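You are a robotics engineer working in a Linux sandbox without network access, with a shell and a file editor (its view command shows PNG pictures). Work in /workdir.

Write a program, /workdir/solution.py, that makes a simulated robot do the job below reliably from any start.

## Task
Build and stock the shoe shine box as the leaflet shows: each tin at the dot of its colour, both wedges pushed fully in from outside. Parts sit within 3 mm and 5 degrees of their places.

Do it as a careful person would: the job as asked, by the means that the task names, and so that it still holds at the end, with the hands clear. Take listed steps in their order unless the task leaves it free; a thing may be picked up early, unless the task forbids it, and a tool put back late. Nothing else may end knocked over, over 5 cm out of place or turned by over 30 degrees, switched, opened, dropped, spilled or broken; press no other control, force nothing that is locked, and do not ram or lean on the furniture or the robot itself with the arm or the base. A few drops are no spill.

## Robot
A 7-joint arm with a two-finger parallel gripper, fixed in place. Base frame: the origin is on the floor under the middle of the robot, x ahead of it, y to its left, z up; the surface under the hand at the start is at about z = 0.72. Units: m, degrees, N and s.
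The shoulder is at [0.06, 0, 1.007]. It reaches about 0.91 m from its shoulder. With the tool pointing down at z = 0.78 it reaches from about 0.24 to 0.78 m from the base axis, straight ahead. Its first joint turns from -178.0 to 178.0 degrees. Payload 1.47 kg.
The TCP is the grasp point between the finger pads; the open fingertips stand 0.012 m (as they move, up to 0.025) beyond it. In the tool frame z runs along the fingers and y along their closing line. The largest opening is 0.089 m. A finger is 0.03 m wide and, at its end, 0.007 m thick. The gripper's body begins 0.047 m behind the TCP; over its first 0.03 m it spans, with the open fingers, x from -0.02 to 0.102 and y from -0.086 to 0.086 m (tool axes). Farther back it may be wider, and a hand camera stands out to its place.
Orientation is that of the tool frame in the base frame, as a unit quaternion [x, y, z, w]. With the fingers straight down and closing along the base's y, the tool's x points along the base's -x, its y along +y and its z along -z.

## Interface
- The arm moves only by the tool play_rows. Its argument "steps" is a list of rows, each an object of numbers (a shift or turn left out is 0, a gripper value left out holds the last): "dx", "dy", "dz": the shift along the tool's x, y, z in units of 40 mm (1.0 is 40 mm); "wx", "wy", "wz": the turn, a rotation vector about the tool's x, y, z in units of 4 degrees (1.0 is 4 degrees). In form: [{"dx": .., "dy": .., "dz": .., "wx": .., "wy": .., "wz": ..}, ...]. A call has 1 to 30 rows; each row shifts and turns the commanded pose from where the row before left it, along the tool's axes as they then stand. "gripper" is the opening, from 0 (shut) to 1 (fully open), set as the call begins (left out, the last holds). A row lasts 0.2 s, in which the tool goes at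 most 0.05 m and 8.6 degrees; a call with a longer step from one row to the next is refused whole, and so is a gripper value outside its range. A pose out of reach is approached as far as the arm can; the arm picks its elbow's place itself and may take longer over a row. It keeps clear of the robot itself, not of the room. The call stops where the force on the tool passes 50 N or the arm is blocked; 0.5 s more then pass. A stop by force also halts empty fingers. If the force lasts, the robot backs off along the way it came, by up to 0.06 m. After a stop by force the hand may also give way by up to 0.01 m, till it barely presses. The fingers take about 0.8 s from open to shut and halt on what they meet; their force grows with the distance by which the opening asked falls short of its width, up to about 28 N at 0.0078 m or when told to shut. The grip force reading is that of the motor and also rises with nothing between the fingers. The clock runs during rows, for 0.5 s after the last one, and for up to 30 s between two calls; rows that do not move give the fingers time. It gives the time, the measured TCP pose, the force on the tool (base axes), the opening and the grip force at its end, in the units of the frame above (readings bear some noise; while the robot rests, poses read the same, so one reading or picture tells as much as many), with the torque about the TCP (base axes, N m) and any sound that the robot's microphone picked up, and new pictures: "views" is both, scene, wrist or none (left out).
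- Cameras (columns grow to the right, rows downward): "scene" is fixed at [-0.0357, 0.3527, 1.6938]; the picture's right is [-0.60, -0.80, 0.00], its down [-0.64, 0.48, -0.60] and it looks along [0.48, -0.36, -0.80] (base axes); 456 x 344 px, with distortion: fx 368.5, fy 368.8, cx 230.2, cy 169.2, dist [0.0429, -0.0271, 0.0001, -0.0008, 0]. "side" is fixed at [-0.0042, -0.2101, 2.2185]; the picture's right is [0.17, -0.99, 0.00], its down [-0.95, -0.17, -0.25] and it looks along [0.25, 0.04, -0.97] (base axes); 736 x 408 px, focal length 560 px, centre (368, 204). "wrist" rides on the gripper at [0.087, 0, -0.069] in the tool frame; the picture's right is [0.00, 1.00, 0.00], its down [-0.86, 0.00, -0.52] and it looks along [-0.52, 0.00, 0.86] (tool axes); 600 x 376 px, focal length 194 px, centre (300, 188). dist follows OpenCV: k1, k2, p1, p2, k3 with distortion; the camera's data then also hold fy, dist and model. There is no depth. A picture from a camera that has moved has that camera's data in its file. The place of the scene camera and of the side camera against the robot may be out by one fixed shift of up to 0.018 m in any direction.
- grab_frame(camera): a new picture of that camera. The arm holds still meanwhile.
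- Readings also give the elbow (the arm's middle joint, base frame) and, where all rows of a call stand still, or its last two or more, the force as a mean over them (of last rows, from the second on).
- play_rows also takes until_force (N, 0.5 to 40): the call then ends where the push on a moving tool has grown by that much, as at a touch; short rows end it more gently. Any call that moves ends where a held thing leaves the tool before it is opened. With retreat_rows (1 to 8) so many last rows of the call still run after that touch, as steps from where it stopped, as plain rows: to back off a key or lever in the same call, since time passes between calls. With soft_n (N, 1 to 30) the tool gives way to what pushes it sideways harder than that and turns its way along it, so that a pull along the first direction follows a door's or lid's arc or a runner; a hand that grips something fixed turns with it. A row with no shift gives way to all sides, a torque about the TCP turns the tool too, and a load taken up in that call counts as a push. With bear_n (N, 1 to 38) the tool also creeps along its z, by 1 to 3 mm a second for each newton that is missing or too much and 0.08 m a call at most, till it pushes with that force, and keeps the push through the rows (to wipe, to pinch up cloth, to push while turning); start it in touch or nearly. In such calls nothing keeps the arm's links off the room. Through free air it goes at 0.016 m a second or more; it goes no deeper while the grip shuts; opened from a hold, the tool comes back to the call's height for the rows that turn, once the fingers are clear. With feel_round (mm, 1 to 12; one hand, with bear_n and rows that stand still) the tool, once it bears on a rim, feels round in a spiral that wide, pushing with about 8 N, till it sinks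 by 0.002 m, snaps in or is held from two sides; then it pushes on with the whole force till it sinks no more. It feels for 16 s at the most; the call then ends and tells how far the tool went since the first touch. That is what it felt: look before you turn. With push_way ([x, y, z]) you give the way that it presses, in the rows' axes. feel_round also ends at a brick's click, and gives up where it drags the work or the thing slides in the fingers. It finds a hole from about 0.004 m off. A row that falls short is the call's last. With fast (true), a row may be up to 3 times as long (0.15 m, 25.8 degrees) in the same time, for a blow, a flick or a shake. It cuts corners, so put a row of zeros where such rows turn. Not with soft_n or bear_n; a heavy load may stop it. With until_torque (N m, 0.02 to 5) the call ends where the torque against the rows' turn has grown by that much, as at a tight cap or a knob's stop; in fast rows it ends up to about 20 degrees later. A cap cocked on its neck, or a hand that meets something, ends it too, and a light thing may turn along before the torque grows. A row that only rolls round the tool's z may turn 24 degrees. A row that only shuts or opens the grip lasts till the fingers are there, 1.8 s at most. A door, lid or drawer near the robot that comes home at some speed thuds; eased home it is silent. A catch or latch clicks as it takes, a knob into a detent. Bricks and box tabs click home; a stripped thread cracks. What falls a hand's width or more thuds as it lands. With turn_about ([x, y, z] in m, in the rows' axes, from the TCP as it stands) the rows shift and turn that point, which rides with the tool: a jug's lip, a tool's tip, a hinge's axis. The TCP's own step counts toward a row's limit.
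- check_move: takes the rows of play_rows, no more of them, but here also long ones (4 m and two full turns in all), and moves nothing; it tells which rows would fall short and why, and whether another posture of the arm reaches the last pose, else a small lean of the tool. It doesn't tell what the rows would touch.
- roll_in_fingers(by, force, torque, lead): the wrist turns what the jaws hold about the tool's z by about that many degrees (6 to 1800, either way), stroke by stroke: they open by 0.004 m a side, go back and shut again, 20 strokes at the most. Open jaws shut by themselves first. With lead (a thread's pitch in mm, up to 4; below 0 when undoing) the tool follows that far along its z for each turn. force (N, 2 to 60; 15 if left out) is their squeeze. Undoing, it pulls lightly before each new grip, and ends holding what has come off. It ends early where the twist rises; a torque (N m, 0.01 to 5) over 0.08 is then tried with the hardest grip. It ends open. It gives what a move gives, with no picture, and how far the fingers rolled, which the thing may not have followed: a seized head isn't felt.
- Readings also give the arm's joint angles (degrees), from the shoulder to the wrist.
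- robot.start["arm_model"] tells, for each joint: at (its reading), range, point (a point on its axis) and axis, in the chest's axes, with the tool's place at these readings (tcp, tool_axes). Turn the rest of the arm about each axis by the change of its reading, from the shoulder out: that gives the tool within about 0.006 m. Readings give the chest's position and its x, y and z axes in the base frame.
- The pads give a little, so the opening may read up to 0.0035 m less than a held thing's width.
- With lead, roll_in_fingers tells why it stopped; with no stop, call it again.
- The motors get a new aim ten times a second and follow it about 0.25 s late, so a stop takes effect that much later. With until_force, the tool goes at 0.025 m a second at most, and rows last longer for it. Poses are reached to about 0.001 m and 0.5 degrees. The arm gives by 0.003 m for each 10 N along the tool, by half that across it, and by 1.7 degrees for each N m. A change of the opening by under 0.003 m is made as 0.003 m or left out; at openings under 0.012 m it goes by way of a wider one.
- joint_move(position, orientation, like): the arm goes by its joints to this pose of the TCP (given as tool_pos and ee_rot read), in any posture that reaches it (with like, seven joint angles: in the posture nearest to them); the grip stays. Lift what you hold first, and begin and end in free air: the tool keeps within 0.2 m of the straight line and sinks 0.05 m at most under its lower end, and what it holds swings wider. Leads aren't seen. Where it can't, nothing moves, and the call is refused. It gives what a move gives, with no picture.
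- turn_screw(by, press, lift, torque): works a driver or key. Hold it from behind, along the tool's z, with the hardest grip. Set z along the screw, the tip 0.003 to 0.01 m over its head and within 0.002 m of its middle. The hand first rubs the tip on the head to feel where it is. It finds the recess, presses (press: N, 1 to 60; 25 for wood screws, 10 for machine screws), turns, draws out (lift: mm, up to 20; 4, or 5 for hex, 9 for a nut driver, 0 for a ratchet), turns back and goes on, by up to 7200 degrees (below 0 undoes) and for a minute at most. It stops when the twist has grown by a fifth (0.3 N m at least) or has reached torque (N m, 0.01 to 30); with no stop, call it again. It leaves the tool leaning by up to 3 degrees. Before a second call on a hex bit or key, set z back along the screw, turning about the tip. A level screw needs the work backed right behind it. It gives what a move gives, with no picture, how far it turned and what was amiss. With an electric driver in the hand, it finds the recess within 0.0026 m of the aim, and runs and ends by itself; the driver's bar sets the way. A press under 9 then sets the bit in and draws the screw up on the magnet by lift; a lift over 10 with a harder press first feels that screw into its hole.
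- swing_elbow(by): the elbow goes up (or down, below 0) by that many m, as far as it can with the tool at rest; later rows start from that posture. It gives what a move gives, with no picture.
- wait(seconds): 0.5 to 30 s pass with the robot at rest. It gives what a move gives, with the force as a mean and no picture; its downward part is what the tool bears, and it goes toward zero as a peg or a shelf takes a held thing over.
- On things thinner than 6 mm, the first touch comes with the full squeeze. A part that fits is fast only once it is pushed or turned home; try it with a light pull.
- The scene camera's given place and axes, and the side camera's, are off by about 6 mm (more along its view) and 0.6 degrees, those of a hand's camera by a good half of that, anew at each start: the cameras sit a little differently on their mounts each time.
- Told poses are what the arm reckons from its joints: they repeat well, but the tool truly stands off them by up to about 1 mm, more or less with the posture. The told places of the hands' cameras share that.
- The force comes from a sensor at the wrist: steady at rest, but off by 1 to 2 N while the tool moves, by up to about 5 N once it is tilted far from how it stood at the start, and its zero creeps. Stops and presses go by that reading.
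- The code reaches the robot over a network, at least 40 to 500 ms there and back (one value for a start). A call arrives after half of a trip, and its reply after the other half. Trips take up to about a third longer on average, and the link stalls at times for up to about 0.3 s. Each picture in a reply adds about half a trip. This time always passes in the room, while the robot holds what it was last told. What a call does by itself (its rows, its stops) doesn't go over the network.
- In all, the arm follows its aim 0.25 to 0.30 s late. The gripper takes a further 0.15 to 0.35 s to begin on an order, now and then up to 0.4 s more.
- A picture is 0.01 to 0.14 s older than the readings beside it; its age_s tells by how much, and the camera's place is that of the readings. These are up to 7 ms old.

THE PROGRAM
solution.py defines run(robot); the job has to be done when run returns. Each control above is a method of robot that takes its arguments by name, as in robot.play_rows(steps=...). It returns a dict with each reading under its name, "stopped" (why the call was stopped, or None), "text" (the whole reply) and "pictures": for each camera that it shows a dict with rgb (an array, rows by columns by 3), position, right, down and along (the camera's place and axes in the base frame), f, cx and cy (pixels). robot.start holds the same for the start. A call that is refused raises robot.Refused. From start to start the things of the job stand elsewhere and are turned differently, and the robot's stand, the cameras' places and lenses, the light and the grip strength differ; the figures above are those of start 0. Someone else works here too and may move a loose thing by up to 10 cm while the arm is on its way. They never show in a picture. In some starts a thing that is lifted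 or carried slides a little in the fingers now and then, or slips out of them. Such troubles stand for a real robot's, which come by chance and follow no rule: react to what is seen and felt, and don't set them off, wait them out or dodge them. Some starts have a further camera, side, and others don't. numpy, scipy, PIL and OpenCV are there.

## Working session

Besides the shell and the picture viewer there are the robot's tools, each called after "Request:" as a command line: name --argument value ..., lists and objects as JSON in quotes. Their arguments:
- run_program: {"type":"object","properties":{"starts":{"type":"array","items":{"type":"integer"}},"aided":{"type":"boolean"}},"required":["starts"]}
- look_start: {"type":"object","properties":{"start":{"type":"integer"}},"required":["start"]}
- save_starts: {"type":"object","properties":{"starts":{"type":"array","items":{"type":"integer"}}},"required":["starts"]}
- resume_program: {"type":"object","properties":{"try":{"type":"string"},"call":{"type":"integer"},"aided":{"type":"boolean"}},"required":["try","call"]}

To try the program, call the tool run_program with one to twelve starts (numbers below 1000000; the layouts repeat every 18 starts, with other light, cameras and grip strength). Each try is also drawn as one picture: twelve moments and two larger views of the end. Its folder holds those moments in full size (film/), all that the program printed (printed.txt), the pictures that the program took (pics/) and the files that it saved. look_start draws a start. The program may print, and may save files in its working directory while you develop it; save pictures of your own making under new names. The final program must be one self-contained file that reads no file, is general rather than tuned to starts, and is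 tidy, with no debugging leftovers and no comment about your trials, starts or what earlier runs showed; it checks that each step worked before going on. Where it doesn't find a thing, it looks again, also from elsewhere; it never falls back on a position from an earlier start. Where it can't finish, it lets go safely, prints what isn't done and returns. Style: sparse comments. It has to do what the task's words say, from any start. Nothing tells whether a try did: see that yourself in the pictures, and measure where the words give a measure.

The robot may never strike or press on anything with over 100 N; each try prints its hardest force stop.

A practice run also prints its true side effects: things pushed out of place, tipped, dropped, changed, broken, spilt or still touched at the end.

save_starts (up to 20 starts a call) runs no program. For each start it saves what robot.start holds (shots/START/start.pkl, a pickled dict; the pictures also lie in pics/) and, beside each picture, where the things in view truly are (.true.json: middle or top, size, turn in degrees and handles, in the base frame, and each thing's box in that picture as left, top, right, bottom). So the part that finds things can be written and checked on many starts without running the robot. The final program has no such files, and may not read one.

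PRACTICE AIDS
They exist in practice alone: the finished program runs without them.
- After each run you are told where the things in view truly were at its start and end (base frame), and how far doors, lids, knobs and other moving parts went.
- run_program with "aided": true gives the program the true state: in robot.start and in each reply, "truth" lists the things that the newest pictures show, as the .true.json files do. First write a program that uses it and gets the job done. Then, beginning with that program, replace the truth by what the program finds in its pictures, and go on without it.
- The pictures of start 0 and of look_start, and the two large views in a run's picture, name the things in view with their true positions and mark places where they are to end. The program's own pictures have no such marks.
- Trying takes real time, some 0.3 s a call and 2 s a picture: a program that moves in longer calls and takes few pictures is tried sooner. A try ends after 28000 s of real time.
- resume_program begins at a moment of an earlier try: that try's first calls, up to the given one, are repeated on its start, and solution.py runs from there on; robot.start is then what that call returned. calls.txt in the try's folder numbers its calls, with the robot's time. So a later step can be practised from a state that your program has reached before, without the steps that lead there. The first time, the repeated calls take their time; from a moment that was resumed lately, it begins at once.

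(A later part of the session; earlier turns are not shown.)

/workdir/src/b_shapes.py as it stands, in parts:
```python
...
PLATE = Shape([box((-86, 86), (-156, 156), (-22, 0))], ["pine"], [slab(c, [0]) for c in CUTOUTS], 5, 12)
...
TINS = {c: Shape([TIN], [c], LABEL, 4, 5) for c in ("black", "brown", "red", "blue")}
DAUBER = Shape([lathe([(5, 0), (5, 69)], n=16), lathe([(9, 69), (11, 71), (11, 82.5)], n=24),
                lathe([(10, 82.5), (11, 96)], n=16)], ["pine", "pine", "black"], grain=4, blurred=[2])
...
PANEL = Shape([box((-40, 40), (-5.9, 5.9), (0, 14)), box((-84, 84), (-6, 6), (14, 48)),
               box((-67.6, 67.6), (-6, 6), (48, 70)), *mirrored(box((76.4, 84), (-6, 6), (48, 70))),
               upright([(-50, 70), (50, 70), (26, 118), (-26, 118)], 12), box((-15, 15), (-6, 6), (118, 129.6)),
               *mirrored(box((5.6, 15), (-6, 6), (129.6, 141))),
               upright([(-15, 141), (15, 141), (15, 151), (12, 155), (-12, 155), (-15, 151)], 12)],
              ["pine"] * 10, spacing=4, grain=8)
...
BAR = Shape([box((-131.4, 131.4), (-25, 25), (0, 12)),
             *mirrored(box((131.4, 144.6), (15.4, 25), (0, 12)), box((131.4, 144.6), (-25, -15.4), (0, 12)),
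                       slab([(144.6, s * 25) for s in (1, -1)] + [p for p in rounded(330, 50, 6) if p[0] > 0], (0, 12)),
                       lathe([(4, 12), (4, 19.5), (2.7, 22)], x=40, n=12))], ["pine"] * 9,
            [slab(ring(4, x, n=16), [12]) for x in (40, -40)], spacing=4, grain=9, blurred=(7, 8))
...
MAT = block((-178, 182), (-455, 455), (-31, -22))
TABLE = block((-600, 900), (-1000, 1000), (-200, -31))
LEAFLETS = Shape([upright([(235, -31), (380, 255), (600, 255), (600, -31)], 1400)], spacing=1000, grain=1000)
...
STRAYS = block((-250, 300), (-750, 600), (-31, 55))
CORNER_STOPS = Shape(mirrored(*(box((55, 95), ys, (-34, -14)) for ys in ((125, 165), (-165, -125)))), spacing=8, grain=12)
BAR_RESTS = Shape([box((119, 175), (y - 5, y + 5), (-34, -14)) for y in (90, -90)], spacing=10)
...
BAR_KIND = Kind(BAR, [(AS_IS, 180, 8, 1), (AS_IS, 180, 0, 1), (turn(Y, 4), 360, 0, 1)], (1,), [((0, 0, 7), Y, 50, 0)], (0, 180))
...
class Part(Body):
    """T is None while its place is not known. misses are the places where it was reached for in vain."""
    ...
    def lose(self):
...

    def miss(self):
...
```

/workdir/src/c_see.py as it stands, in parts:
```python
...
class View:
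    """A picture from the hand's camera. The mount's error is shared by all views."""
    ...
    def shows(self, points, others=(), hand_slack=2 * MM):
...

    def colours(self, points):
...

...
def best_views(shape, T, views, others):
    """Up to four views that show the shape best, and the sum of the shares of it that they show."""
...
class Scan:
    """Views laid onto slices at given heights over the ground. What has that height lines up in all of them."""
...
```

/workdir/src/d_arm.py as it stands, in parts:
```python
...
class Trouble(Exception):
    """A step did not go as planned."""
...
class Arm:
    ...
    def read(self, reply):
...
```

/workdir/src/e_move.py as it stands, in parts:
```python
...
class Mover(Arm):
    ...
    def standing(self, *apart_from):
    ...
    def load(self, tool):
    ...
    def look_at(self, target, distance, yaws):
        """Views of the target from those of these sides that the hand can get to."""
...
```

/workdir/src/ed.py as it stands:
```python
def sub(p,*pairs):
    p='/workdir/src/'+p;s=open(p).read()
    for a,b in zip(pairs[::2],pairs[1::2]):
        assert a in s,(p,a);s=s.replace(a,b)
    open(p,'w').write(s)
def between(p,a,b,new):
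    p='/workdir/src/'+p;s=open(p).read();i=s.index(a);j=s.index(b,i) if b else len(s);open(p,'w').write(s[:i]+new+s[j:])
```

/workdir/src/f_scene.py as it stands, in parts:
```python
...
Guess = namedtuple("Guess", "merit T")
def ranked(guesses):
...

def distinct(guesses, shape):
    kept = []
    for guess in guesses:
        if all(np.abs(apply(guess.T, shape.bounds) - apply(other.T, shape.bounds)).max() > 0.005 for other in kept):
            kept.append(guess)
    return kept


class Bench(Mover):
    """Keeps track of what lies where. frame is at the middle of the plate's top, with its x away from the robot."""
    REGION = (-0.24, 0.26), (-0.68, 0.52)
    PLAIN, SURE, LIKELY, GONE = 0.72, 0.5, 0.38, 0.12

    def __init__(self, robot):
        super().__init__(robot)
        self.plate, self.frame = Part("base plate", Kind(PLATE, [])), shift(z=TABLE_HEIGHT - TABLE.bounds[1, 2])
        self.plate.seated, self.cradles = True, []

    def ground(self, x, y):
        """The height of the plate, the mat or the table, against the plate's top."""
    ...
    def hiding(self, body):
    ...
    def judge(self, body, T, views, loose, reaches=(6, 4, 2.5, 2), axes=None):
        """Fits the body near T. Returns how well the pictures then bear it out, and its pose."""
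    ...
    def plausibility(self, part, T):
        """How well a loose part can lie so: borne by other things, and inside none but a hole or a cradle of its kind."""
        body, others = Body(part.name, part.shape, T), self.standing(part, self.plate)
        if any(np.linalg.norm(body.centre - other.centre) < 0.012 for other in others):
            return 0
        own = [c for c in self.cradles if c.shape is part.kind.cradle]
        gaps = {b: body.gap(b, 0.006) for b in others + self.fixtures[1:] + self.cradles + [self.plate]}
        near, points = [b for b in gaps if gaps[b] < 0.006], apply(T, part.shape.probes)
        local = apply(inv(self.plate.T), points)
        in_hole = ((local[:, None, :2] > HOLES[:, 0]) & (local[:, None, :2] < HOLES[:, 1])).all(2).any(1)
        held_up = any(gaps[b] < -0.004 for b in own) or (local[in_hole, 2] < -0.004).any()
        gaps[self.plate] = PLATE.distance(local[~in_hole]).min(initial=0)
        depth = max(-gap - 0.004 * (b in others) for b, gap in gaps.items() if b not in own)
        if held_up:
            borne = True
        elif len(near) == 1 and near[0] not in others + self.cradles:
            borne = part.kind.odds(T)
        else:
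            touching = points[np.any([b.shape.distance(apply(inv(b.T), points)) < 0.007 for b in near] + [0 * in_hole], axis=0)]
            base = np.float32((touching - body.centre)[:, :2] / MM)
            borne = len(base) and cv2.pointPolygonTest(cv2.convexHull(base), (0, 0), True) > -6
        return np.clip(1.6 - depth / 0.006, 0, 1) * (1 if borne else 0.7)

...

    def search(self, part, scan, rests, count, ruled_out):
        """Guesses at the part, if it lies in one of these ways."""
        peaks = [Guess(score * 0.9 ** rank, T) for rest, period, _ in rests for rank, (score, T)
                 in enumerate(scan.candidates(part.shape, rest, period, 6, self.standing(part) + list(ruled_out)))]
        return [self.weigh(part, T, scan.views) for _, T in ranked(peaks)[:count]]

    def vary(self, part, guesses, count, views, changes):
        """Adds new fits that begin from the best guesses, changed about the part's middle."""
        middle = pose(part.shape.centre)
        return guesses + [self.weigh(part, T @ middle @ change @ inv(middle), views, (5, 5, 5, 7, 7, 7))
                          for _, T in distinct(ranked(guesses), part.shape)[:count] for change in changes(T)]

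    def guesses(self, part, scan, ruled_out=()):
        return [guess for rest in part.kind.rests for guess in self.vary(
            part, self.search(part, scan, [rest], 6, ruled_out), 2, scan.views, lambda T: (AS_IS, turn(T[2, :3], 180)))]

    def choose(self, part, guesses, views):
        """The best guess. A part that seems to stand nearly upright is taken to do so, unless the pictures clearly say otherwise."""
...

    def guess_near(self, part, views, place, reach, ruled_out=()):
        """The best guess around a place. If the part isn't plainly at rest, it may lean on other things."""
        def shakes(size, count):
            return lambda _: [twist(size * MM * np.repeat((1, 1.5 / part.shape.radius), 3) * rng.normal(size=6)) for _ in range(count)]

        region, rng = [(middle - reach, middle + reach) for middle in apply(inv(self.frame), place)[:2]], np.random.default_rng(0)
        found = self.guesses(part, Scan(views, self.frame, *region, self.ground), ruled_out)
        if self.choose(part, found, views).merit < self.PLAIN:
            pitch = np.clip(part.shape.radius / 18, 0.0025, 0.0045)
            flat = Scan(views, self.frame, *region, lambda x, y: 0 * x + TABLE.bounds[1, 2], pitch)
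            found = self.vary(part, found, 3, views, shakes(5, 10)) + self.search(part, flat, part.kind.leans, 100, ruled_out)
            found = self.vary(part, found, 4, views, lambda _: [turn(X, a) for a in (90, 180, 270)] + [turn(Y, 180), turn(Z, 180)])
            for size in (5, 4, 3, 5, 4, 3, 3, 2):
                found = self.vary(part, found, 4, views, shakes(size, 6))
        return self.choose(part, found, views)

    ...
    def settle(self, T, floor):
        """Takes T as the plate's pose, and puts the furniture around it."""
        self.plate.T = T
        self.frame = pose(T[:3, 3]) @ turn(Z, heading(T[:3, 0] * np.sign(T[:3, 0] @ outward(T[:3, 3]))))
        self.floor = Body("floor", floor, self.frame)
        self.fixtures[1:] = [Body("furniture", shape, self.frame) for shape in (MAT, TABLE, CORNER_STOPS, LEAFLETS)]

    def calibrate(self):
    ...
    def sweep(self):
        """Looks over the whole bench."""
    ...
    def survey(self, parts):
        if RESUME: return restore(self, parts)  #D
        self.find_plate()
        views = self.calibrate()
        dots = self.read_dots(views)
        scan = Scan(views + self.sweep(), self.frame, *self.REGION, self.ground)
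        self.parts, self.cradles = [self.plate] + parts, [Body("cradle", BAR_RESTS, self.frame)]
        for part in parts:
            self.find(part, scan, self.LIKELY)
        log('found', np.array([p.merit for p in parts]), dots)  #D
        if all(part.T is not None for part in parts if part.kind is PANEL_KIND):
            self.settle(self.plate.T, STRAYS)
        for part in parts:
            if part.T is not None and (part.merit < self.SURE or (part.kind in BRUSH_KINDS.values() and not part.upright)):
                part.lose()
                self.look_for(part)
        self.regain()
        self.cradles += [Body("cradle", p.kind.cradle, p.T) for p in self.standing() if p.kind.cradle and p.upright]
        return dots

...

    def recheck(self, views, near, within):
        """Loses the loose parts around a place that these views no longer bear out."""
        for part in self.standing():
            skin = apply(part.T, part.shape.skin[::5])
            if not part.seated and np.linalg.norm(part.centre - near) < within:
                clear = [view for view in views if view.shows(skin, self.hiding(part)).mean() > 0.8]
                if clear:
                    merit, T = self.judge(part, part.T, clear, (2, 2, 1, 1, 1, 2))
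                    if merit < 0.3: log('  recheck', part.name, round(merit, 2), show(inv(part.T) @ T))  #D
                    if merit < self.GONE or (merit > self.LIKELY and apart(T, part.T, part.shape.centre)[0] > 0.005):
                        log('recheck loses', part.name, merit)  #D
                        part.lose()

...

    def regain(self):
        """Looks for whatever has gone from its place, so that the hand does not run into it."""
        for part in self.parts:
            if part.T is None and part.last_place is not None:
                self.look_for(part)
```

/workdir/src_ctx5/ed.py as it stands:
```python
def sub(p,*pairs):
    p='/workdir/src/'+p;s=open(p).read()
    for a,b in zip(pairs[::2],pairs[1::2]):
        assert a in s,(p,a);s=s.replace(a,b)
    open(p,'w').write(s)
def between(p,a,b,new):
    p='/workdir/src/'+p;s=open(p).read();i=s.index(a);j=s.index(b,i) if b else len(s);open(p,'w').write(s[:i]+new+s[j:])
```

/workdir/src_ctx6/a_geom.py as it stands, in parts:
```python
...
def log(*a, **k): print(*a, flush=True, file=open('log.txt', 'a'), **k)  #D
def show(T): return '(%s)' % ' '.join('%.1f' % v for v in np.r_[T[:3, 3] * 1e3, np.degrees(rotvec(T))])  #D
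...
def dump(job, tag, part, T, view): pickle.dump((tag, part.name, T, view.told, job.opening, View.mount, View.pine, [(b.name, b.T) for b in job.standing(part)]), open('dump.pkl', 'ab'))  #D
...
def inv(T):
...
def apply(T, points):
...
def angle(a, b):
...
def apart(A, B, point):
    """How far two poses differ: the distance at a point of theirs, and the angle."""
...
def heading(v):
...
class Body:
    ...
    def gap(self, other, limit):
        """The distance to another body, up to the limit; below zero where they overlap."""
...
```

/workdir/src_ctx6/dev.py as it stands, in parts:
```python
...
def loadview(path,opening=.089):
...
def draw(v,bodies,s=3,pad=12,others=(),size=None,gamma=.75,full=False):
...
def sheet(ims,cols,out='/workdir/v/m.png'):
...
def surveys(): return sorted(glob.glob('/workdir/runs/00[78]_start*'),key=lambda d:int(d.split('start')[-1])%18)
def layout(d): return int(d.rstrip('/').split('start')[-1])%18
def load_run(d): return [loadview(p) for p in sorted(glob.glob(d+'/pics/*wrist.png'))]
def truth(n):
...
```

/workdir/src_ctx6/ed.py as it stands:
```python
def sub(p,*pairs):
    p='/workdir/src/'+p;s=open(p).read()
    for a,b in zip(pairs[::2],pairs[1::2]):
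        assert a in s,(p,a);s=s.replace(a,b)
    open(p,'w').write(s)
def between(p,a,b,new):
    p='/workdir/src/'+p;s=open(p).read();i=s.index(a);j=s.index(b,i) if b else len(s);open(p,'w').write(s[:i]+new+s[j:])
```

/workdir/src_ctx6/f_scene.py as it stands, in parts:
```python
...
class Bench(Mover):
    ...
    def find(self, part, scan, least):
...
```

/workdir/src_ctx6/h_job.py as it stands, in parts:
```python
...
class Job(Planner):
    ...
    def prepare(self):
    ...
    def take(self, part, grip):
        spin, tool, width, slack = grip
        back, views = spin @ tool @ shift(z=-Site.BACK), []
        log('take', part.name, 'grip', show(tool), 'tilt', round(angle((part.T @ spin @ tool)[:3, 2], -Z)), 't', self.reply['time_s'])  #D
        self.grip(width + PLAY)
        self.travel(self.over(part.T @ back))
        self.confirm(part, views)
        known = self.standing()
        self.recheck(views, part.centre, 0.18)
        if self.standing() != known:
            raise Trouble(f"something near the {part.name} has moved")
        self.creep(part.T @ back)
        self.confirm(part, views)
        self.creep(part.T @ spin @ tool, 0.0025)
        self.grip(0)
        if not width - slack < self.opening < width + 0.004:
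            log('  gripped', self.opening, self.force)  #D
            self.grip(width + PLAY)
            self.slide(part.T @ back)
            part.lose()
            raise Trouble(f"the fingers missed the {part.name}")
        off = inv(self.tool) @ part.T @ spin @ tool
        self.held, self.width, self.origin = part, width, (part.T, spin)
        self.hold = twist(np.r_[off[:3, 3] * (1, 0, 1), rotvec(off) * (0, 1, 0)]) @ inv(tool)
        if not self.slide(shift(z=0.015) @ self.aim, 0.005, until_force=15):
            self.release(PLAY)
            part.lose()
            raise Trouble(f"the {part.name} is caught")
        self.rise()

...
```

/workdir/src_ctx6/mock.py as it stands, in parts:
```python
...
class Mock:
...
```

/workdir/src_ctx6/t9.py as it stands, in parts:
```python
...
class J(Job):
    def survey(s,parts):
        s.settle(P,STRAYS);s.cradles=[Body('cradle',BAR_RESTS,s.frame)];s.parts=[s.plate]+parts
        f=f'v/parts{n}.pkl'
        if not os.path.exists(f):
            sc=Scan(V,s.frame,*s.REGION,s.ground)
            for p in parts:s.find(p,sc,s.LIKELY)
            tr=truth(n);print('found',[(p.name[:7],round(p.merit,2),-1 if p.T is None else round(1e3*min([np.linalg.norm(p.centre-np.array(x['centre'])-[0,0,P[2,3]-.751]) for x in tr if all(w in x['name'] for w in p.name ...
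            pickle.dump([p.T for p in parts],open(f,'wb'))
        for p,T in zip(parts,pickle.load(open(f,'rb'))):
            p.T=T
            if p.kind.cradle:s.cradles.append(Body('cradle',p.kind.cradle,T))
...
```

```bash
cd /workdir; export OMP_NUM_THREADS=1 OPENBLAS_NUM_THREADS=1; python - <<'E'
exec(open('/workdir/src/ed.py').read())
sub('f_scene.py','''        for part in parts:
            self.find(part, scan, self.LIKELY)
''','''        for part in parts:
            part.merit, part.T = self.choose(part, self.guesses(part, scan), scan.views)
            if part.T is not None and part.merit < self.LIKELY:
                part.lose()
''','''    def search(self, part, scan, rests, count, ruled_out):''','''    def search(self, part, scan, rests, count):''',
'self.standing(part) + list(ruled_out)','self.standing(part)','def guesses(self, part, scan, ruled_out=()):','def guesses(self, part, scan):',
'[rest], 6, ruled_out)','[rest], 6)','reach, ruled_out=()):','reach):','self.ground), ruled_out)','self.ground))','100, ruled_out)','100)',
'''def distinct(guesses, shape):
    kept = []
    for guess in guesses:
        if all(np.abs(apply(guess.T, shape.bounds) - apply(other.T, shape.bounds)).max() > 0.005 for other in kept):
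            kept.append(guess)
    return kept
''','''def distinct(guesses, points, spacing):
    """The guesses, best first, in which these points of the part lie elsewhere than in any better one."""
    kept = []
    for guess in ranked(guesses):
        if all(np.abs(apply(guess.T, points) - apply(other.T, points)).max() > spacing for other in kept):
            kept.append(guess)
    return kept
''','distinct(ranked(guesses), part.shape)[:count]','distinct(guesses, part.shape.bounds, 0.005)[:count]',
'PLAIN, SURE, LIKELY, GONE = 0.72, 0.5, 0.38, 0.12','PLAIN, FOUND, SURE, LIKELY, GONE = 0.72, 0.58, 0.5, 0.38, 0.12')
between('f_scene.py','    def recheck(self','    def regain(','''    def recheck(self, views, near, within, least):
        """Loses the loose parts around a place that these views no longer bear out."""
        for part in self.standing():
            skin = apply(part.T, part.shape.skin[::5])
            if not part.seated and np.linalg.norm((part.centre - near)[:2]) < within:
                clear = [view for view in views if view.shows(skin, self.hiding(part)).mean() > 0.8]
                if clear:
                    merit, T = self.judge(part, part.T, clear, (2, 2, 1, 1, 1, 2))
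                    if merit < 0.3: log('  recheck', part.name, round(merit, 2), show(inv(part.T) @ T))  #D
                    if merit < least or (merit > self.LIKELY and apart(T, part.T, part.shape.centre)[0] > 0.005):
                        log('recheck loses', part.name, merit)  #D
                        part.lose()

    def look_round(self, place, distance):
        below = np.r_[place[:2], self.frame[2, 3]]
        return self.look_at(below, distance, heading(self.frame[:3, 0]) + np.array([-70, 0, 70]))

    def look_closer(self, part, guess, views):
        log('  lead', part.name, round(guess.merit, 2), show(inv(self.frame) @ guess.T))  #D
        place = apply(guess.T, part.shape.centre)
        return self.guess_near(part, views + self.look_round(place, 0.2), place, part.shape.radius + 0.04)

    def sightings(self, part):
        """Guesses at a lost part: around its last place, then over the whole bench."""
        if part.last_place is not None:
            views = self.look_round(part.last_place, 0.25)
            self.recheck(views, part.last_place, 0.2, 0.3)
            guess = self.guess_near(part, views, part.last_place, max(0.2, part.shape.radius + 0.1))
            yield self.look_closer(part, guess, views) if self.GONE < guess.merit < self.PLAIN else guess
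        scan = Scan(self.sweep(), self.frame, *self.REGION, self.ground)
        for guess in distinct(self.guesses(part, scan), part.shape.centre, 0.04)[:3]:
            yield self.look_closer(part, guess, scan.views)

    def look_for(self, part):
        best = Guess(self.LIKELY, None)
        for guess in self.sightings(part):
            best = ranked([best, guess])[0]
            if best.merit > self.FOUND:
                break
        part.merit, part.T, part.last_place = *best, None
        log('sought', part.name, round(part.merit, 2), part.T is not None and show(inv(self.frame) @ part.T))  #D

''')
between('f_scene.py','    def regain(',None,'''    def regain(self):
        """Looks for whatever has gone from its place, so that the hand does not run into it."""
        for part in self.parts * 2:
            if part.T is None and part.last_place is not None:
                self.look_for(part)
''')
sub('h_job.py','self.recheck(views, part.centre, 0.18)','self.recheck(views, part.centre, 0.18, self.GONE)',
'''            part.lose()
            raise Trouble(f"the {part.name} is not where it was")''','''            part.miss()
            raise Trouble(f"the {part.name} is not where it was")''',
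'''            part.lose()
            raise Trouble(f"the fingers missed''','''            part.miss()
            raise Trouble(f"the fingers missed''',
'''            part.lose()
            raise Trouble(f"the {part.name} is caught")
''','''            part.miss()
            raise Trouble(f"the {part.name} is caught")
        part.misses.clear()
''')
sub('t9.py','''for p in parts:s.find(p,sc,s.LIKELY)''','''for p in parts:p.merit,p.T=s.choose(p,s.guesses(p,sc),V)''')
E
cat > src/t20.py <<'E'
# offline: survey finding on the 18 layouts against the truth
exec(open('/workdir/src/mock.py').read())
C=pickle.load(open('v/cal.pkl','rb'));D={layout(d):d for d in surveys()};log=lambda *a,**k:None
class J(Job):
    def survey(s,parts):
        s.settle(P,STRAYS);s.cradles=[Body('cradle',BAR_RESTS,s.frame)];s.parts=[s.plate]+parts;t=time.time()
        sc=Scan(V,s.frame,*s.REGION,s.ground)
        for p in parts:p.merit,p.T=s.choose(p,s.guesses(p,sc),V)
        tr=truth(n);old=pickle.load(open(f'v/parts{n}.pkl','rb'));o=[]
        for p in parts:
            same=[T for q,T in zip(parts,old) if q.name==p.name]
            d=min((np.linalg.norm(p.centre-apply(T,p.shape.centre))*1e3,min(angle(S[:3,:3]@T[2,:3],p.T[2,:3]) for S in p.kind.spins)) for T in same)
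            if p.merit<.58 or d[0]>2.5 or d[1]>8:o.append('%s %.2f d%.0f a%.0f'%(p.name,p.merit,*d))
        print(n,round(time.time()-t),'s',o,flush=True);return list(TINS)
for n in map(int,sys.argv[1:]):
    V=load_run(D[n])[3:];P,View.mount=C[n]
    View.pine=np.median(np.vstack([v.colours(apply(P,PLATE.skin[PLATE.normal[:,2]>.9])) for v in V[:4]]),0)
    J(Mock(n)).prepare()
E
(python src/t20.py 0 1 2 3 4 5 6 7 8 > v/o1.txt 2>&1 &  python src/t20.py 9 10 11 12 13 14 15 16 17 > v/o2.txt 2>&1; wait); cat v/o1.txt v/o2.txt
```

```text
Traceback (most recent call last):
  File "/workdir/src/t20.py", line 18, in <module>
    J(Mock(n)).prepare()
    ~~~~~~~~~~~~~~~~~~^^
  File "/workdir/src/h_job.py", line 50, in prepare
    dots = self.survey([bar, *slats, *panels, footrest, Part("bowl", BOWL_KIND), *brushes.values(), *bottles,
  File "/workdir/src/t20.py", line 9, in survey
    tr=truth(n);old=pickle.load(open(f'v/parts{n}.pkl','rb'));o=[]
                                ~~~~^^^^^^^^^^^^^^^^^^^^^^^^
FileNotFoundError: [Errno 2] No such file or directory: 'v/parts0.pkl'
9 64 s ['red brush 0.50 d4 a0']
10 61 s ['black brush 0.55 d0 a0', 'dauber 0.50 d0 a0']
Traceback (most recent call last):
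  File "/workdir/src/t20.py", line 18, in <module>
    J(Mock(n)).prepare()
    ~~~~~~~~~~~~~~~~~~^^
  File "/workdir/src/h_job.py", line 50, in prepare
    dots = self.survey([bar, *slats, *panels, footrest, Part("bowl", BOWL_KIND), *brushes.values(), *bottles,
  File "/workdir/src/t20.py", line 9, in survey
    tr=truth(n);old=pickle.load(open(f'v/parts{n}.pkl','rb'));o=[]
                                ~~~~^^^^^^^^^^^^^^^^^^^^^^^^
FileNotFoundError: [Errno 2] No such file or directory: 'v/parts11.pkl'
```

```bash
cd /workdir; export OMP_NUM_THREADS=1 OPENBLAS_NUM_THREADS=1; python - <<'E'
exec(open('/workdir/src/ed.py').read())
between('t20.py',"        tr=truth(n);old","        print(n,round","""        tr=truth(n);o=[]
        for p in parts:
            same=[x for x in tr if all(w in x['name'] for w in p.name.split())]
            if not same:o.append('%s %.2f'%(p.name,p.merit)) if p.merit<.58 or p.name!='footrest' else 0;continue
            x=min(same,key=lambda x:np.linalg.norm(p.centre-x['centre']));d=np.linalg.norm(p.centre-np.array(x['centre'])-[0,0,P[2,3]-.751])*1e3,abs(angle(p.T[:3,2],Z)-x.get('tilt',0))
            if p.merit<.55 or d[0]>5 or (d[1]>8 and 'tin' not in p.name):o.append('%s %.2f d%.0f a%.0f'%(p.name,p.merit,*d))
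        pickle.dump([p.T for p in parts],open(f'v/parts{n}.pkl','wb'))
""")
E
(python src/t20.py 0 1 2 3 4 5 6 7 8 > v/o1.txt 2>&1 &  python src/t20.py 9 10 11 12 13 14 15 16 17 > v/o2.txt 2>&1; wait); cat v/o1.txt v/o2.txt
```

```text
0 58 s ['end panel 0.54 d1 a0', 'bowl 0.65', 'red brush 0.55', 'dauber 0.47 d3 a0']
1 60 s ['bowl 0.81', 'red brush 0.48']
2 62 s ['bowl 0.86', 'red brush 0.54']
Traceback (most recent call last):
  File "/workdir/src/t20.py", line 18, in <module>
    V=load_run(D[n])[3:];P,View.mount=C[n]
               ~^^^
KeyError: 3
9 58 s ['bowl 0.87', 'red brush 0.50']
10 60 s ['bowl 0.78', 'red brush 0.58', 'dauber 0.50 d1 a0']
11 64 s ['bowl 0.82', 'red brush 0.62', 'dauber 0.55 d1 a0']
12 60 s ['bowl 0.85', 'red brush 0.66']
13 58 s ['bowl 0.78', 'red brush 0.56']
14 60 s ['bowl 0.85', 'red brush 0.52']
15 65 s ['top bar 0.30 d482 a5', 'footrest 0.56', 'bowl 0.80', 'red brush 0.60']
16 57 s ['bowl 0.82', 'red brush 0.52']
17 61 s ['bowl 0.79', 'red brush 0.62']
```

```bash
cd /workdir; export OMP_NUM_THREADS=1 OPENBLAS_NUM_THREADS=1; cat > src/t14.py <<'E'
exec(open('/workdir/src/mock.py').read())
C=pickle.load(open('v/cal.pkl','rb'));D={layout(d):d for d in surveys()};ims=[]
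for n in (15,16):
    V=load_run(D[n])[3:];P,View.mount=C[n];s=Job(Mock(n));s.settle(P,STRAYS);s.cradles=[Body('cradle',BAR_RESTS,s.frame)];p=Part('top bar',BAR_KIND);s.parts=[s.plate,p]
    View.pine=np.median(np.vstack([v.colours(apply(P,PLATE.skin[PLATE.normal[:,2]>.9])) for v in V[:4]]),0)
    sc=Scan(V,s.frame,*s.REGION,s.ground);G=s.guesses(p,sc)
    m,T=max((s.judge(p,g.T,V,(1,)*6) for g in G),key=lambda c:c[0]);B=Body('',BAR,T)
    print(n,m,show(inv(s.frame)@T),s.plausibility(p,T),[round(B.gap(b,.01)*1e3,1) for b in s.fixtures[1:]+s.cradles+[s.plate]],[x for x in truth(n) if 'bar' in x['name']][0]['centre'])
    ims.append(draw(best_views(BAR,T,V,[])[0][0],[B,s.cradles[0]],size=(700,380),pad=40))
sheet(ims,2)
E
python src/t14.py & python src/t20.py 4 5 6 7 8; wait
```

```text
15 0.7560791821956842 (185.7 15.6 -18.6 5.6 -0.4 109.4) 0.0 [np.float64(0.6), np.float64(-0.3), 10.0, np.float64(-13.1), np.float64(-0.3), 10.0] [0.584, 0.436, 0.744]
16 0.7849678054073974 (136.0 10.0 -13.9 -0.1 0.1 86.0) 1.0 [np.float64(7.9), 10.0, np.float64(5.0), 10.0, np.float64(-0.0), 10.0] [0.521, 0.09, 0.748]Traceback (most recent call last):
  File "/workdir/src/t20.py", line 18, in <module>
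    V=load_run(D[n])[3:];P,View.mount=C[n]
               ~^^^
KeyError: 4
```

View /workdir/v/m.png

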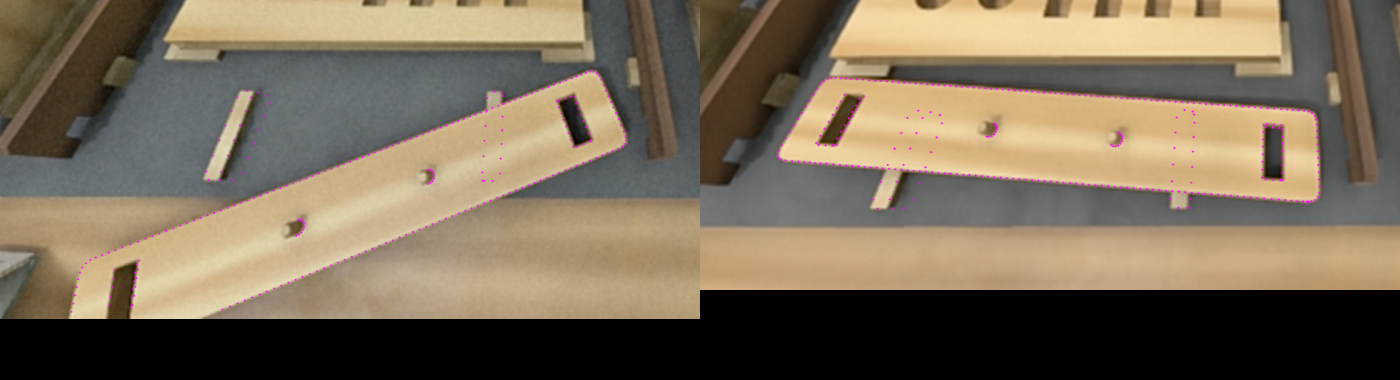

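```bash
cd /workdir; export OMP_NUM_THREADS=1 OPENBLAS_NUM_THREADS=1; python - <<'E'
exec(open('/workdir/src/ed.py').read())
sub('f_scene.py','others + self.fixtures[1:] + self.cradles + [self.plate]','others + self.supports + self.cradles + [self.plate]',
'''        self.fixtures[1:] = [Body("furniture", shape, self.frame) for shape in (MAT, TABLE, CORNER_STOPS, LEAFLETS)]
''','''        self.supports = [Body("support", shape, self.frame) for shape in (MAT, TABLE, CORNER_STOPS)]
        self.fixtures[1:] = self.supports + [Body("leaflets", LEAFLETS, self.frame)]
''','''        self.plate.seated, self.cradles = True, []''','''        self.plate.seated, self.cradles, self.supports = True, [], []''')
E
ls -d runs/00[78]* | tr '\n' ' '; (python src/t20.py 15 5 6 > v/o1.txt 2>&1 &  python src/t20.py 7 8 > v/o2.txt 2>&1; wait); cat v/o1.txt v/o2.txt
for s in "73 beige" "79 dauber does" "79 wedge does" "86 panel does" "89 dauber does"; do set -- $s; echo "== $s"; n=$(grep -n "TROUBLE.*$2 $3" runs/017_start$1/log.txt | head -1 | cut -d: -f1); sed -n "$((n-40)),${n}p" runs/017_start$1/log.txt | awk '/^take/{buf=""} {if($1=="peck"){k++; if(k>3)next}; buf=buf $0 "\n"} END{printf "%s",buf}' | cut -c1-170; done
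```

```text
runs/007_start16 runs/007_start5 runs/008_start18 runs/008_start19 runs/008_start20 runs/008_start25 runs/008_start27 runs/008_start28 runs/008_start29 runs/008_start30 runs/008_start31 runs/008_start32 runs/008_start33 runs/008_start35 15 62 s ['bowl 0.80', 'red brush 0.60']
5 61 s ['bowl 0.87', 'red brush 0.56']
Traceback (most recent call last):
  File "/workdir/src/t20.py", line 18, in <module>
    V=load_run(D[n])[3:];P,View.mount=C[n]
               ~^^^
KeyError: 6
7 65 s ['bowl 0.79', 'red brush 0.67']
Traceback (most recent call last):
  File "/workdir/src/t20.py", line 18, in <module>
    V=load_run(D[n])[3:];P,View.mount=C[n]
               ~^^^
KeyError: 8
== 73 beige
take beige brush grip (-0.0 0.0 42.5 0.0 180.0 0.0) tilt 7 t 549.5
  confirm 0.87 (-3.2 1.1 -0.4 -0.1 -0.2 -0.0)
  confirm 0.72 (-1.2 0.0 -0.2 -0.1 -0.6 -0.2)
  gauge [0.54 0.32 0.23 0.23 0.21] (-0.2 -0.1 -1.0 -0.0 -0.3 0.0) 
  anchor 0.95 (0.9 -0.3 -0.1 0.0 -0.0 0.0)
  gauge [0.61 0.39 0.33 0.21 0.16] (0.0 -0.1 -0.2 -0.0 -0.1 -0.0) 
  anchor 0.95 (0.0 0.2 -0.1 0.0 -0.0 -0.0)
  peck [-0.23  0.01 12.51] 
  peck [ 0.37 -0.39 12.41] 
  review beige brush 1 0.64 (-0.2 1.0 -0.1 -0.1 0.1 0.1) 0.87 (-1.8 1.1 3.1 -0.6 5.5 0.3)
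  review beige brush 3 0.58 (-0.6 1.9 0.5 -0.1 -0.1 -0.4) 0.8 (-4.4 1.6 7.4 0.2 7.5 0.0)
TROUBLE the beige brush does not sit in its place 660.9 461 None [-0.5  0.2  0. ]
== 79 dauber does
  peck [1.01 0.78 8.98]  push [1.01 0.98 8.98]
  peck [-0.79  1.48  9.28]  push [-0.59  1.78  9.18]
  peck [ 1.01 -0.82  9.08]  push [ 1.11 -0.72  8.98]
  gauge [0.   0.   0.01 0.02 0.  ] (-0.0 0.0 -0.0 -0.0 0.0 -0.0) 
  anchor 0.93 (-0.0 -0.1 0.1 -0.0 -0.0 0.1)
TROUBLE the dauber does not go in 1162.2 626 None [ 0.3 -0.8 -0.2]
== 79 wedge does
take wedge grip (-26.0 0.0 28.0 180.0 -0.0 0.0) tilt 0 t 1850.3
  confirm 0.51 (2.5 -0.0 -0.0 0.0 0.0 -0.2)
  confirm 0.44 (-1.1 -0.0 -0.0 -0.2 0.0 -1.2)
  gauge [0.37 0.25 0.36 0.2  0.18] (0.0 0.1 0.1 -0.0 0.0 0.0) 
  anchor 0.74 (0.0 0.5 -0.0 0.0 -0.0 -0.0)
  gauge [0.43 0.38 0.47 0.23 0.2 ] (-0.0 -0.0 0.1 -0.0 0.0 0.0) 
  anchor 0.74 (-0.1 -0.2 -0.1 -0.0 -0.0 -0.0)
  touch 1.8989989493797266
  shove [-1.08  0.09 -0.1 ] False [-3.11  0.43 -0.6 ]
  anchor 0.74 (-0.1 -0.1 -0.1 0.1 -0.0 0.0)
  review wedge 1 0.1 (0.0 -0.3 -0.0 -0.0 -0.0 -0.0) 0.67 (-19.1 0.4 -1.3 -0.0 -0.0 -0.2)
  anchor 0.73 (0.1 -0.0 -0.0 -0.0 -0.0 0.0)
  review wedge 3 0.26 (-0.2 -1.0 0.2 0.0 0.0 0.1) 0.46 (-17.1 0.3 -0.5 0.3 -0.1 -0.8)
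  shove [-9.6  -0.23  1.37] True [-2.05  0.36  0.59]
  anchor 0.57 (0.1 -0.4 -0.0 -0.1 0.0 0.0)
  review wedge 1 0.0 (0.0 0.0 0.0 0.0 0.0 0.0) 0.86 (-27.5 0.2 0.0 -0.0 -0.1 -0.1)
  anchor 0.72 (0.1 0.0 -0.0 0.0 0.0 0.0)
  review wedge 3 0.33 (-0.5 -0.7 0.0 -0.0 0.0 0.1) 0.53 (-20.8 0.9 -0.1 -1.7 -0.2 -2.8)
  shove [-9.67 -0.78  1.42] True [-2.26  0.29  0.1 ]
  anchor 0.57 (-0.1 -0.3 -0.0 -0.1 0.0 0.0)
  review wedge 1 0.0 (0.0 0.0 0.0 0.0 0.0 0.0) 0.84 (-28.0 0.1 -0.3 0.0 -0.1 0.0)
  anchor 0.7 (0.1 0.4 0.0 0.1 0.0 -0.0)
  review wedge 3 0.33 (-1.3 -0.9 -0.0 -0.0 -0.0 0.1) 0.54 (-21.0 0.0 -0.5 -1.0 -0.2 -1.4)
  shove [-9.4  -0.48  1.22] True [-2.19  0.36  0.3 ]
  anchor 0.61 (-0.0 -0.2 -0.0 -0.1 0.0 0.0)
  review wedge 1 0.0 (0.0 0.0 0.0 0.0 0.0 0.0) 0.92 (-27.5 -0.2 0.0 -0.0 -0.1 -0.0)
  anchor 0.71 (0.1 -0.0 -0.0 0.1 -0.0 -0.0)
  review wedge 3 0.38 (-1.0 -0.7 -0.1 -0.0 -0.0 0.1) 0.51 (-19.8 -0.2 -0.2 -0.7 -0.6 -1.2)
TROUBLE the wedge does not sit in its place 1976.8 1072 None [ 0.2 -0.3  0.6]
== 86 panel does
  peck [6.54 1.79 8.97]  push [7.44 2.29 8.37]
  peck [6.14 0.99 8.57]  push [6.04 0.79 8.57]
  peck [7.94 1.39 8.27]  push [7.84 1.79 8.27]
  gauge [0.66 0.66 0.53 0.66 0.7 ] (0.7 0.0 0.1 0.1 -0.4 -0.0) 
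  anchor 0.84 (0.1 0.5 -0.1 -0.0 -0.0 -0.1)
TROUBLE the end panel does not go in 1049.3 636 None [-0.6  1.  -0.8]
== 89 dauber does
  anchor 0.83 (-0.3 -1.2 -0.1 -0.0 -0.0 -0.1)
  gauge [0.06 0.06 0.03 0.03 0.02] (-0.0 -0.1 0.0 0.0 -0.0 -0.0) 
  anchor 0.8 (-0.4 0.2 -0.1 -0.0 0.0 0.0)
  peck [ 0.29  0.37 12.62] 
  peck [ 0.79  0.57 12.52] 
  peck [-0.61  0.87 12.52] 
  gauge [0.11 0.09 0.06 0.04 0.03] (-0.3 -0.0 0.2 -0.0 1.3 0.0) 
  anchor 0.85 (0.1 0.3 -0.3 -0.0 0.0 0.1)
  review dauber 1 0.18 (0.1 -0.0 -0.2 -0.0 0.0 -0.0) 0.26 (0.2 -0.9 6.2 -0.3 -1.8 -0.0)
  review dauber 3 0.24 (0.5 -0.1 -0.1 -0.0 -0.0 -0.0) 0.26 (0.5 -0.2 0.4 0.1 0.8 0.1)
TROUBLE the dauber does not sit in its place 878.5 534 None [ 0.1 -0.1 -0.5]
```

```bash
cd /workdir; f(){ n=$(grep -n "TROUBLE.*$2" runs/017_start$1/log.txt | head -1 | cut -d: -f1); m=$(head -$n runs/017_start$1/log.txt | grep -n "^take" | tail -$3 | head -1 | cut -d: -f1); echo "== $1 $2"; sed -n "$m,$((n+$4))p" runs/017_start$1/log.txt | awk '{if($1=="peck"){k++; if(k>5)next}else k=0; print}' | grep -v anchor | cut -c1-130; }; f 73 "beige brush does" 1 16 | tail -n +6; f 79 "dauber does" 2 1; f 86 "panel does" 1 20; f 89 "dauber does" 1 0; grep -h -A4 "^take dauber" runs/016*/log.txt | grep gauge | cut -c1-50
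```

```text
  gauge [0.61 0.39 0.33 0.21 0.16] (0.0 -0.1 -0.2 -0.0 -0.1 -0.0) 
  peck [-0.23  0.01 12.51] 
  peck [ 0.37 -0.39 12.41] 
  peck [ 0.17  1.01 12.21]  push [ 0.07  0.71 11.31]
  peck [-1.43  0.41 10.51]  push [-1.33  0.51 10.21]
  peck [ 1.17 -0.49 10.21]  push [ 1.17 -0.49  9.81]
  review beige brush 1 0.64 (-0.2 1.0 -0.1 -0.1 0.1 0.1) 0.87 (-1.8 1.1 3.1 -0.6 5.5 0.3)
  review beige brush 3 0.58 (-0.6 1.9 0.5 -0.1 -0.1 -0.4) 0.8 (-4.4 1.6 7.4 0.2 7.5 0.0)
TROUBLE the beige brush does not sit in its place 660.9 461 None [-0.5  0.2  0. ]
state 463 663.5
state 463 663.5
plan beige brush [0, 1] 3.04 effort 0 2
take beige brush grip (-0.0 0.0 42.5 0.0 180.0 0.0) tilt 8 t 663.5
  confirm 0.63 (-2.2 0.3 -0.4 0.1 -0.2 -0.3)
  confirm 0.71 (-0.5 -0.5 -0.3 -0.0 -0.3 0.4)
  gauge [0.57 0.35 0.3  0.31 0.2 ] (-0.2 -0.1 -0.0 -0.0 -0.0 0.0) 
  gauge [0.6  0.39 0.23 0.25 0.17] (-0.3 -0.0 -0.0 -0.0 0.1 -0.0) 
  peck [ 0.43 -0.17 14.64] 
  peck [ 0.13 -0.07 14.54] 
  peck [ 0.23  0.83 14.44] 
  peck [-1.07  0.33 14.34] 
  peck [ 0.83 -1.27 14.34] 
== 79 dauber does
take dauber grip (-20.0 0.0 78.0 0.0 90.0 0.0) tilt 16 t 772.4
  confirm 0.63 (0.1 -0.4 0.4 -0.2 0.0 0.0)
  confirm 0.65 (-0.0 0.6 -0.6 0.0 0.0 -0.0)
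  gauge [0.38 0.22 0.26 0.15 0.24] (0.1 0.3 0.4 -0.0 0.1 0.0) 
  put down (-0.2 1.0 0.1 0.0 -0.0 -0.1)
  lies 0.63 (-0.6 3.6 0.6 -3.1 1.2 0.1)
plan dauber [0, 1] 7.93 effort 0 2
take dauber grip (-22.6 0.0 83.6 166.3 -0.0 68.9) tilt 41 t 815.3
  confirm 0.56 (0.2 0.2 -2.5 0.1 -0.5 0.0)
  confirm 0.58 (0.6 -0.3 -0.1 -0.2 -0.7 0.0)
  gauge [0.   0.35 0.04 0.02 0.04] (-0.3 -0.1 2.6 -0.0 0.1 -0.0) SLID
  gauge [0.41 0.04 0.01 0.03 0.01] (-0.2 0.0 -0.2 -0.0 0.1 -0.0) 
  peck [0.41 0.58 9.18]  push [0.31 0.68 9.18]
  peck [-0.29 -0.82  9.48]  push [-0.09 -0.42  9.38]
  peck [1.01 0.78 8.98]  push [1.01 0.98 8.98]
  peck [-0.79  1.48  9.28]  push [-0.59  1.78  9.18]
  peck [ 1.01 -0.82  9.08]  push [ 1.11 -0.72  8.98]
  gauge [0.   0.   0.01 0.02 0.  ] (-0.0 0.0 -0.0 -0.0 0.0 -0.0) 
  peck [-0.11  1.84  8.82]  push [0.09 2.44 8.52]
  peck [-0.21  1.44  8.72]  push [0.09 2.04 8.62]
  peck [0.09 2.64 8.52]  push [0.19 2.94 8.42]
  peck [-1.41  3.14  8.72]  push [-1.21  3.44  8.72]
  peck [0.19 1.34 8.72]  push [0.19 1.54 8.72]
TROUBLE the dauber does not go in 1162.2 626 None [ 0.3 -0.8 -0.2]
  gauge [0. 0. 0. 0. 0.] (-0.0 0.0 -0.0 -0.0 0.0 -0.0) 
== 86 panel does
take end panel grip (-0.0 0.0 153.9 0.0 180.0 0.0) tilt 0 t 737.0
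  confirm 0.94 (-0.0 -0.0 0.1 0.1 -0.1 -0.2)
  confirm 0.94 (0.5 -0.1 0.0 0.1 -0.3 -0.1)
  gauge [0.47 0.39 0.48 0.56 0.47] (0.0 0.2 0.2 0.1 0.6 -0.0) 
  gauge [0.74 0.66 0.65 0.72 0.7 ] (0.3 0.1 -0.0 0.0 0.5 -0.0) 
  peck [ 0.54  0.09 11.87]  push [ 3.94  0.39 10.37]
  peck [ 5.14  0.49 10.27]  push [7.14 1.19 8.77]
  peck [6.54 1.79 8.97]  push [7.44 2.29 8.37]
  peck [6.14 0.99 8.57]  push [6.04 0.79 8.57]
  peck [7.94 1.39 8.27]  push [7.84 1.79 8.27]
  gauge [0.66 0.66 0.53 0.66 0.7 ] (0.7 0.0 0.1 0.1 -0.4 -0.0) 
  peck [1.88 1.38 9.27]  push [2.18 1.68 9.07]
  peck [2.28 1.28 9.07]  push [2.28 1.48 9.07]
  peck [1.18 1.98 9.07]  push [1.28 2.08 9.07]
  peck [-0.12  0.68  9.17]  push [0.08 1.18 9.27]
  peck [1.78 1.58 8.97]  push [1.78 2.08 8.87]
TROUBLE the end panel does not go in 1049.3 636 None [-0.6  1.  -0.8]
  gauge [0.31 0.3  0.21 0.27 0.31] (0.0 0.2 0.2 0.0 -0.1 -0.0) 
  put down (-0.3 0.9 3.1 0.1 0.1 -0.0)
  lies 0.45 (-4.2 -1.8 -0.0 -0.6 2.9 0.8)
state 646 1063.9
sought end panel 0.8 (47.1 223.5 -22.7 0.1 -0.1 -179.5)
state 652 1071.4
plan end panel [0, 1] 2.14 effort 0 2
take end panel grip (-0.0 0.0 153.9 0.0 180.0 0.0) tilt 0 t 1071.4
  confirm 0.88 (-0.0 -0.1 -0.0 -0.1 0.2 -0.2)
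  confirm 0.91 (-0.3 -0.2 0.0 -0.0 0.2 0.0)
  gauge [0.6  0.45 0.45 0.57 0.48] (0.3 0.0 0.2 0.0 0.1 -0.0) 
  gauge [0.54 0.42 0.44 0.57 0.48] (0.0 0.1 0.1 0.0 0.0 -0.0) 
  peck [ 0.66  0.04 -0.26]  push [ 0.16  0.24 -0.56]
  review end panel 1 0.86 (0.8 0.0 -0.1 0.0 -0.1 0.2) 0.88 (0.8 -0.2 -0.1 -0.0 -0.2 0.3)
state 673 1103.3
plan end panel [0, 1] 2.11 effort 0 2
take end panel grip (-0.0 0.0 153.9 180.0 -0.0 0.0) tilt 0 t 1103.3
  confirm 0.85 (-0.3 -1.3 -0.1 -0.2 0.2 -0.3)
== 89 dauber does
take dauber grip (-18.4 0.0 85.8 0.0 150.0 0.0) tilt 56 t 652.8
  confirm 0.7 (-0.0 -1.1 -0.1 -0.3 0.0 0.0)
  confirm 0.77 (-0.3 0.8 -0.1 0.1 0.3 -0.0)
  gauge [0.17 0.14 0.09 0.07 0.05] (-0.0 -0.3 -0.0 0.0 0.0 -0.0) 
  gauge [0.06 0.06 0.03 0.03 0.02] (-0.0 -0.1 0.0 0.0 -0.0 -0.0) 
  peck [ 0.29  0.37 12.62] 
  peck [ 0.79  0.57 12.52] 
  peck [-0.61  0.87 12.52] 
  peck [ 0.09 -1.23 12.62] 
  peck [ 1.39  1.57 12.62] 
  gauge [0.11 0.09 0.06 0.04 0.03] (-0.3 -0.0 0.2 -0.0 1.3 0.0) 
  peck [ 0.16  0.17 11.86]  push [ 0.06  0.27 11.76]
  peck [ 0.46 -0.03 11.56]  push [ 1.16  0.77 11.66]
  peck [-0.54  0.37 11.26]  push [-0.54  0.57 11.06]
  peck [-0.54 -1.03 11.16]  push [-0.34 -1.03 10.96]
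  peck [ 0.76  0.77 10.66]  push [ 0.96  1.17 10.56]
  review dauber 1 0.18 (0.1 -0.0 -0.2 -0.0 0.0 -0.0) 0.26 (0.2 -0.9 6.2 -0.3 -1.8 -0.0)
  review dauber 3 0.24 (0.5 -0.1 -0.1 -0.0 -0.0 -0.0) 0.26 (0.5 -0.2 0.4 0.1 0.8 0.1)
TROUBLE the dauber does not sit in its place 878.5 534 None [ 0.1 -0.1 -0.5]
  gauge [0.75 0.37 0.44 0.34 0.22] (-0.2 -0.1 -0.4
  gauge [0.61 0.23 0.19 0.21 0.16] (-0.2 -0.4 -0.2
  gauge [0.75 0.71 0.38 0.47 0.33] (0.3 0.0 0.3 -0
  gauge [0.45 0.21 0.17 0.17 0.18] (-0.2 0.4 -0.2 
  gauge [0.67 0.39 0.38 0.41 0.25] (-0.8 -0.1 -0.9
  gauge [0.86 0.77 0.43 0.5  0.3 ] (0.3 0.0 0.2 0.
  gauge [0.73 0.61 0.41 0.41 0.22] (0.1 -0.1 0.1 0
  gauge [0.56 0.53 0.33 0.3  0.45] (-0.1 -0.1 -0.2
```

```bash
cd /workdir; export OMP_NUM_THREADS=1 OPENBLAS_NUM_THREADS=1; cat src/t11.py; cat > src/t14.py <<'E'
exec(open('/workdir/src/dev.py').read())
ims=[]
for run,name,sel in (('017_start79','dauber',(1,2,3)),('017_start89','dauber',(0,1,2)),('017_start86','end panel',(0,1,2,3))):
    f=open(f'runs/{run}/dump.pkl','rb');L=[]
    while 1:
        try:L.append(pickle.load(f))
        except EOFError:break
    P=sorted(glob.glob(f'runs/{run}/pics/*wrist.json'));pos=np.array([json.load(open(p))['position'] for p in P]);L=[l for l in L if l[1]==name and l[0]=='gauge'];last=-1
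    for k,(tag,nm,T,told,op,View.mount,View.pine,others) in enumerate(L):
        d=np.linalg.norm(pos-told[:3,3],axis=1);d[:last+1]=9;last=int(np.flatnonzero(d<d.min()+1e-5)[0])
        if k in sel:ims.append(draw(loadview(P[last][:-4]+'png',op),[Body('',DAUBER if nm=='dauber' else PANEL,T)],size=(320,260),pad=45))
sheet(ims,5)
E
python src/t14.py
```

```text
# overlays of dumped gauge/seated cases: t11.py run name [tag]
exec(open('/workdir/src/dev.py').read())
SH={'top bar':BAR,'slat':SLAT,'end panel':PANEL,'footrest':FOOTREST,'bowl':BOWL,'bottle':BOTTLE,'dauber':DAUBER,'wedge':WEDGE,'base plate':PLATE}
SH.update({c+' tin':s for c,s in TINS.items()});SH.update({c+' brush':s for c,s in BRUSHES.items()})
def cases(run):
    d='/workdir/runs/'+run;f=open(d+'/dump.pkl','rb');pics={}
    for p in sorted(glob.glob(d+'/pics/*wrist.json')):pics[p[:-5]+'.png']=np.array(json.load(open(p))['position'])
    while True:
        try:tag,name,T,told,op,mount,pine,others=pickle.load(f)
        except EOFError:return
        p=min(pics,key=lambda k:np.linalg.norm(pics[k]-told[:3,3]));View.mount,View.pine=mount,pine
        v=loadview(p,op);v.told=told;v.hand.T=told@inv(CAMERA)
        yield tag,Body(name,SH[name],T),v,[Body(n,SH[n],t) for n,t in others]
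if __name__=='__main__':
    ims=[]
    for run in sys.argv[1].split(','):
        for tag,b,v,o in cases(run):
            if b.name==sys.argv[2] and (len(sys.argv)<4 or tag==sys.argv[3]):
                im=draw(v,[b],others=o,size=(420,380),pad=25,gamma=.55);cv2.putText(im,run[-2:]+' '+tag+' '+v.path[-13:-10],(3,14),0,.5,(0,255,255),1);ims.append(im)
    sheet(ims,3)
```

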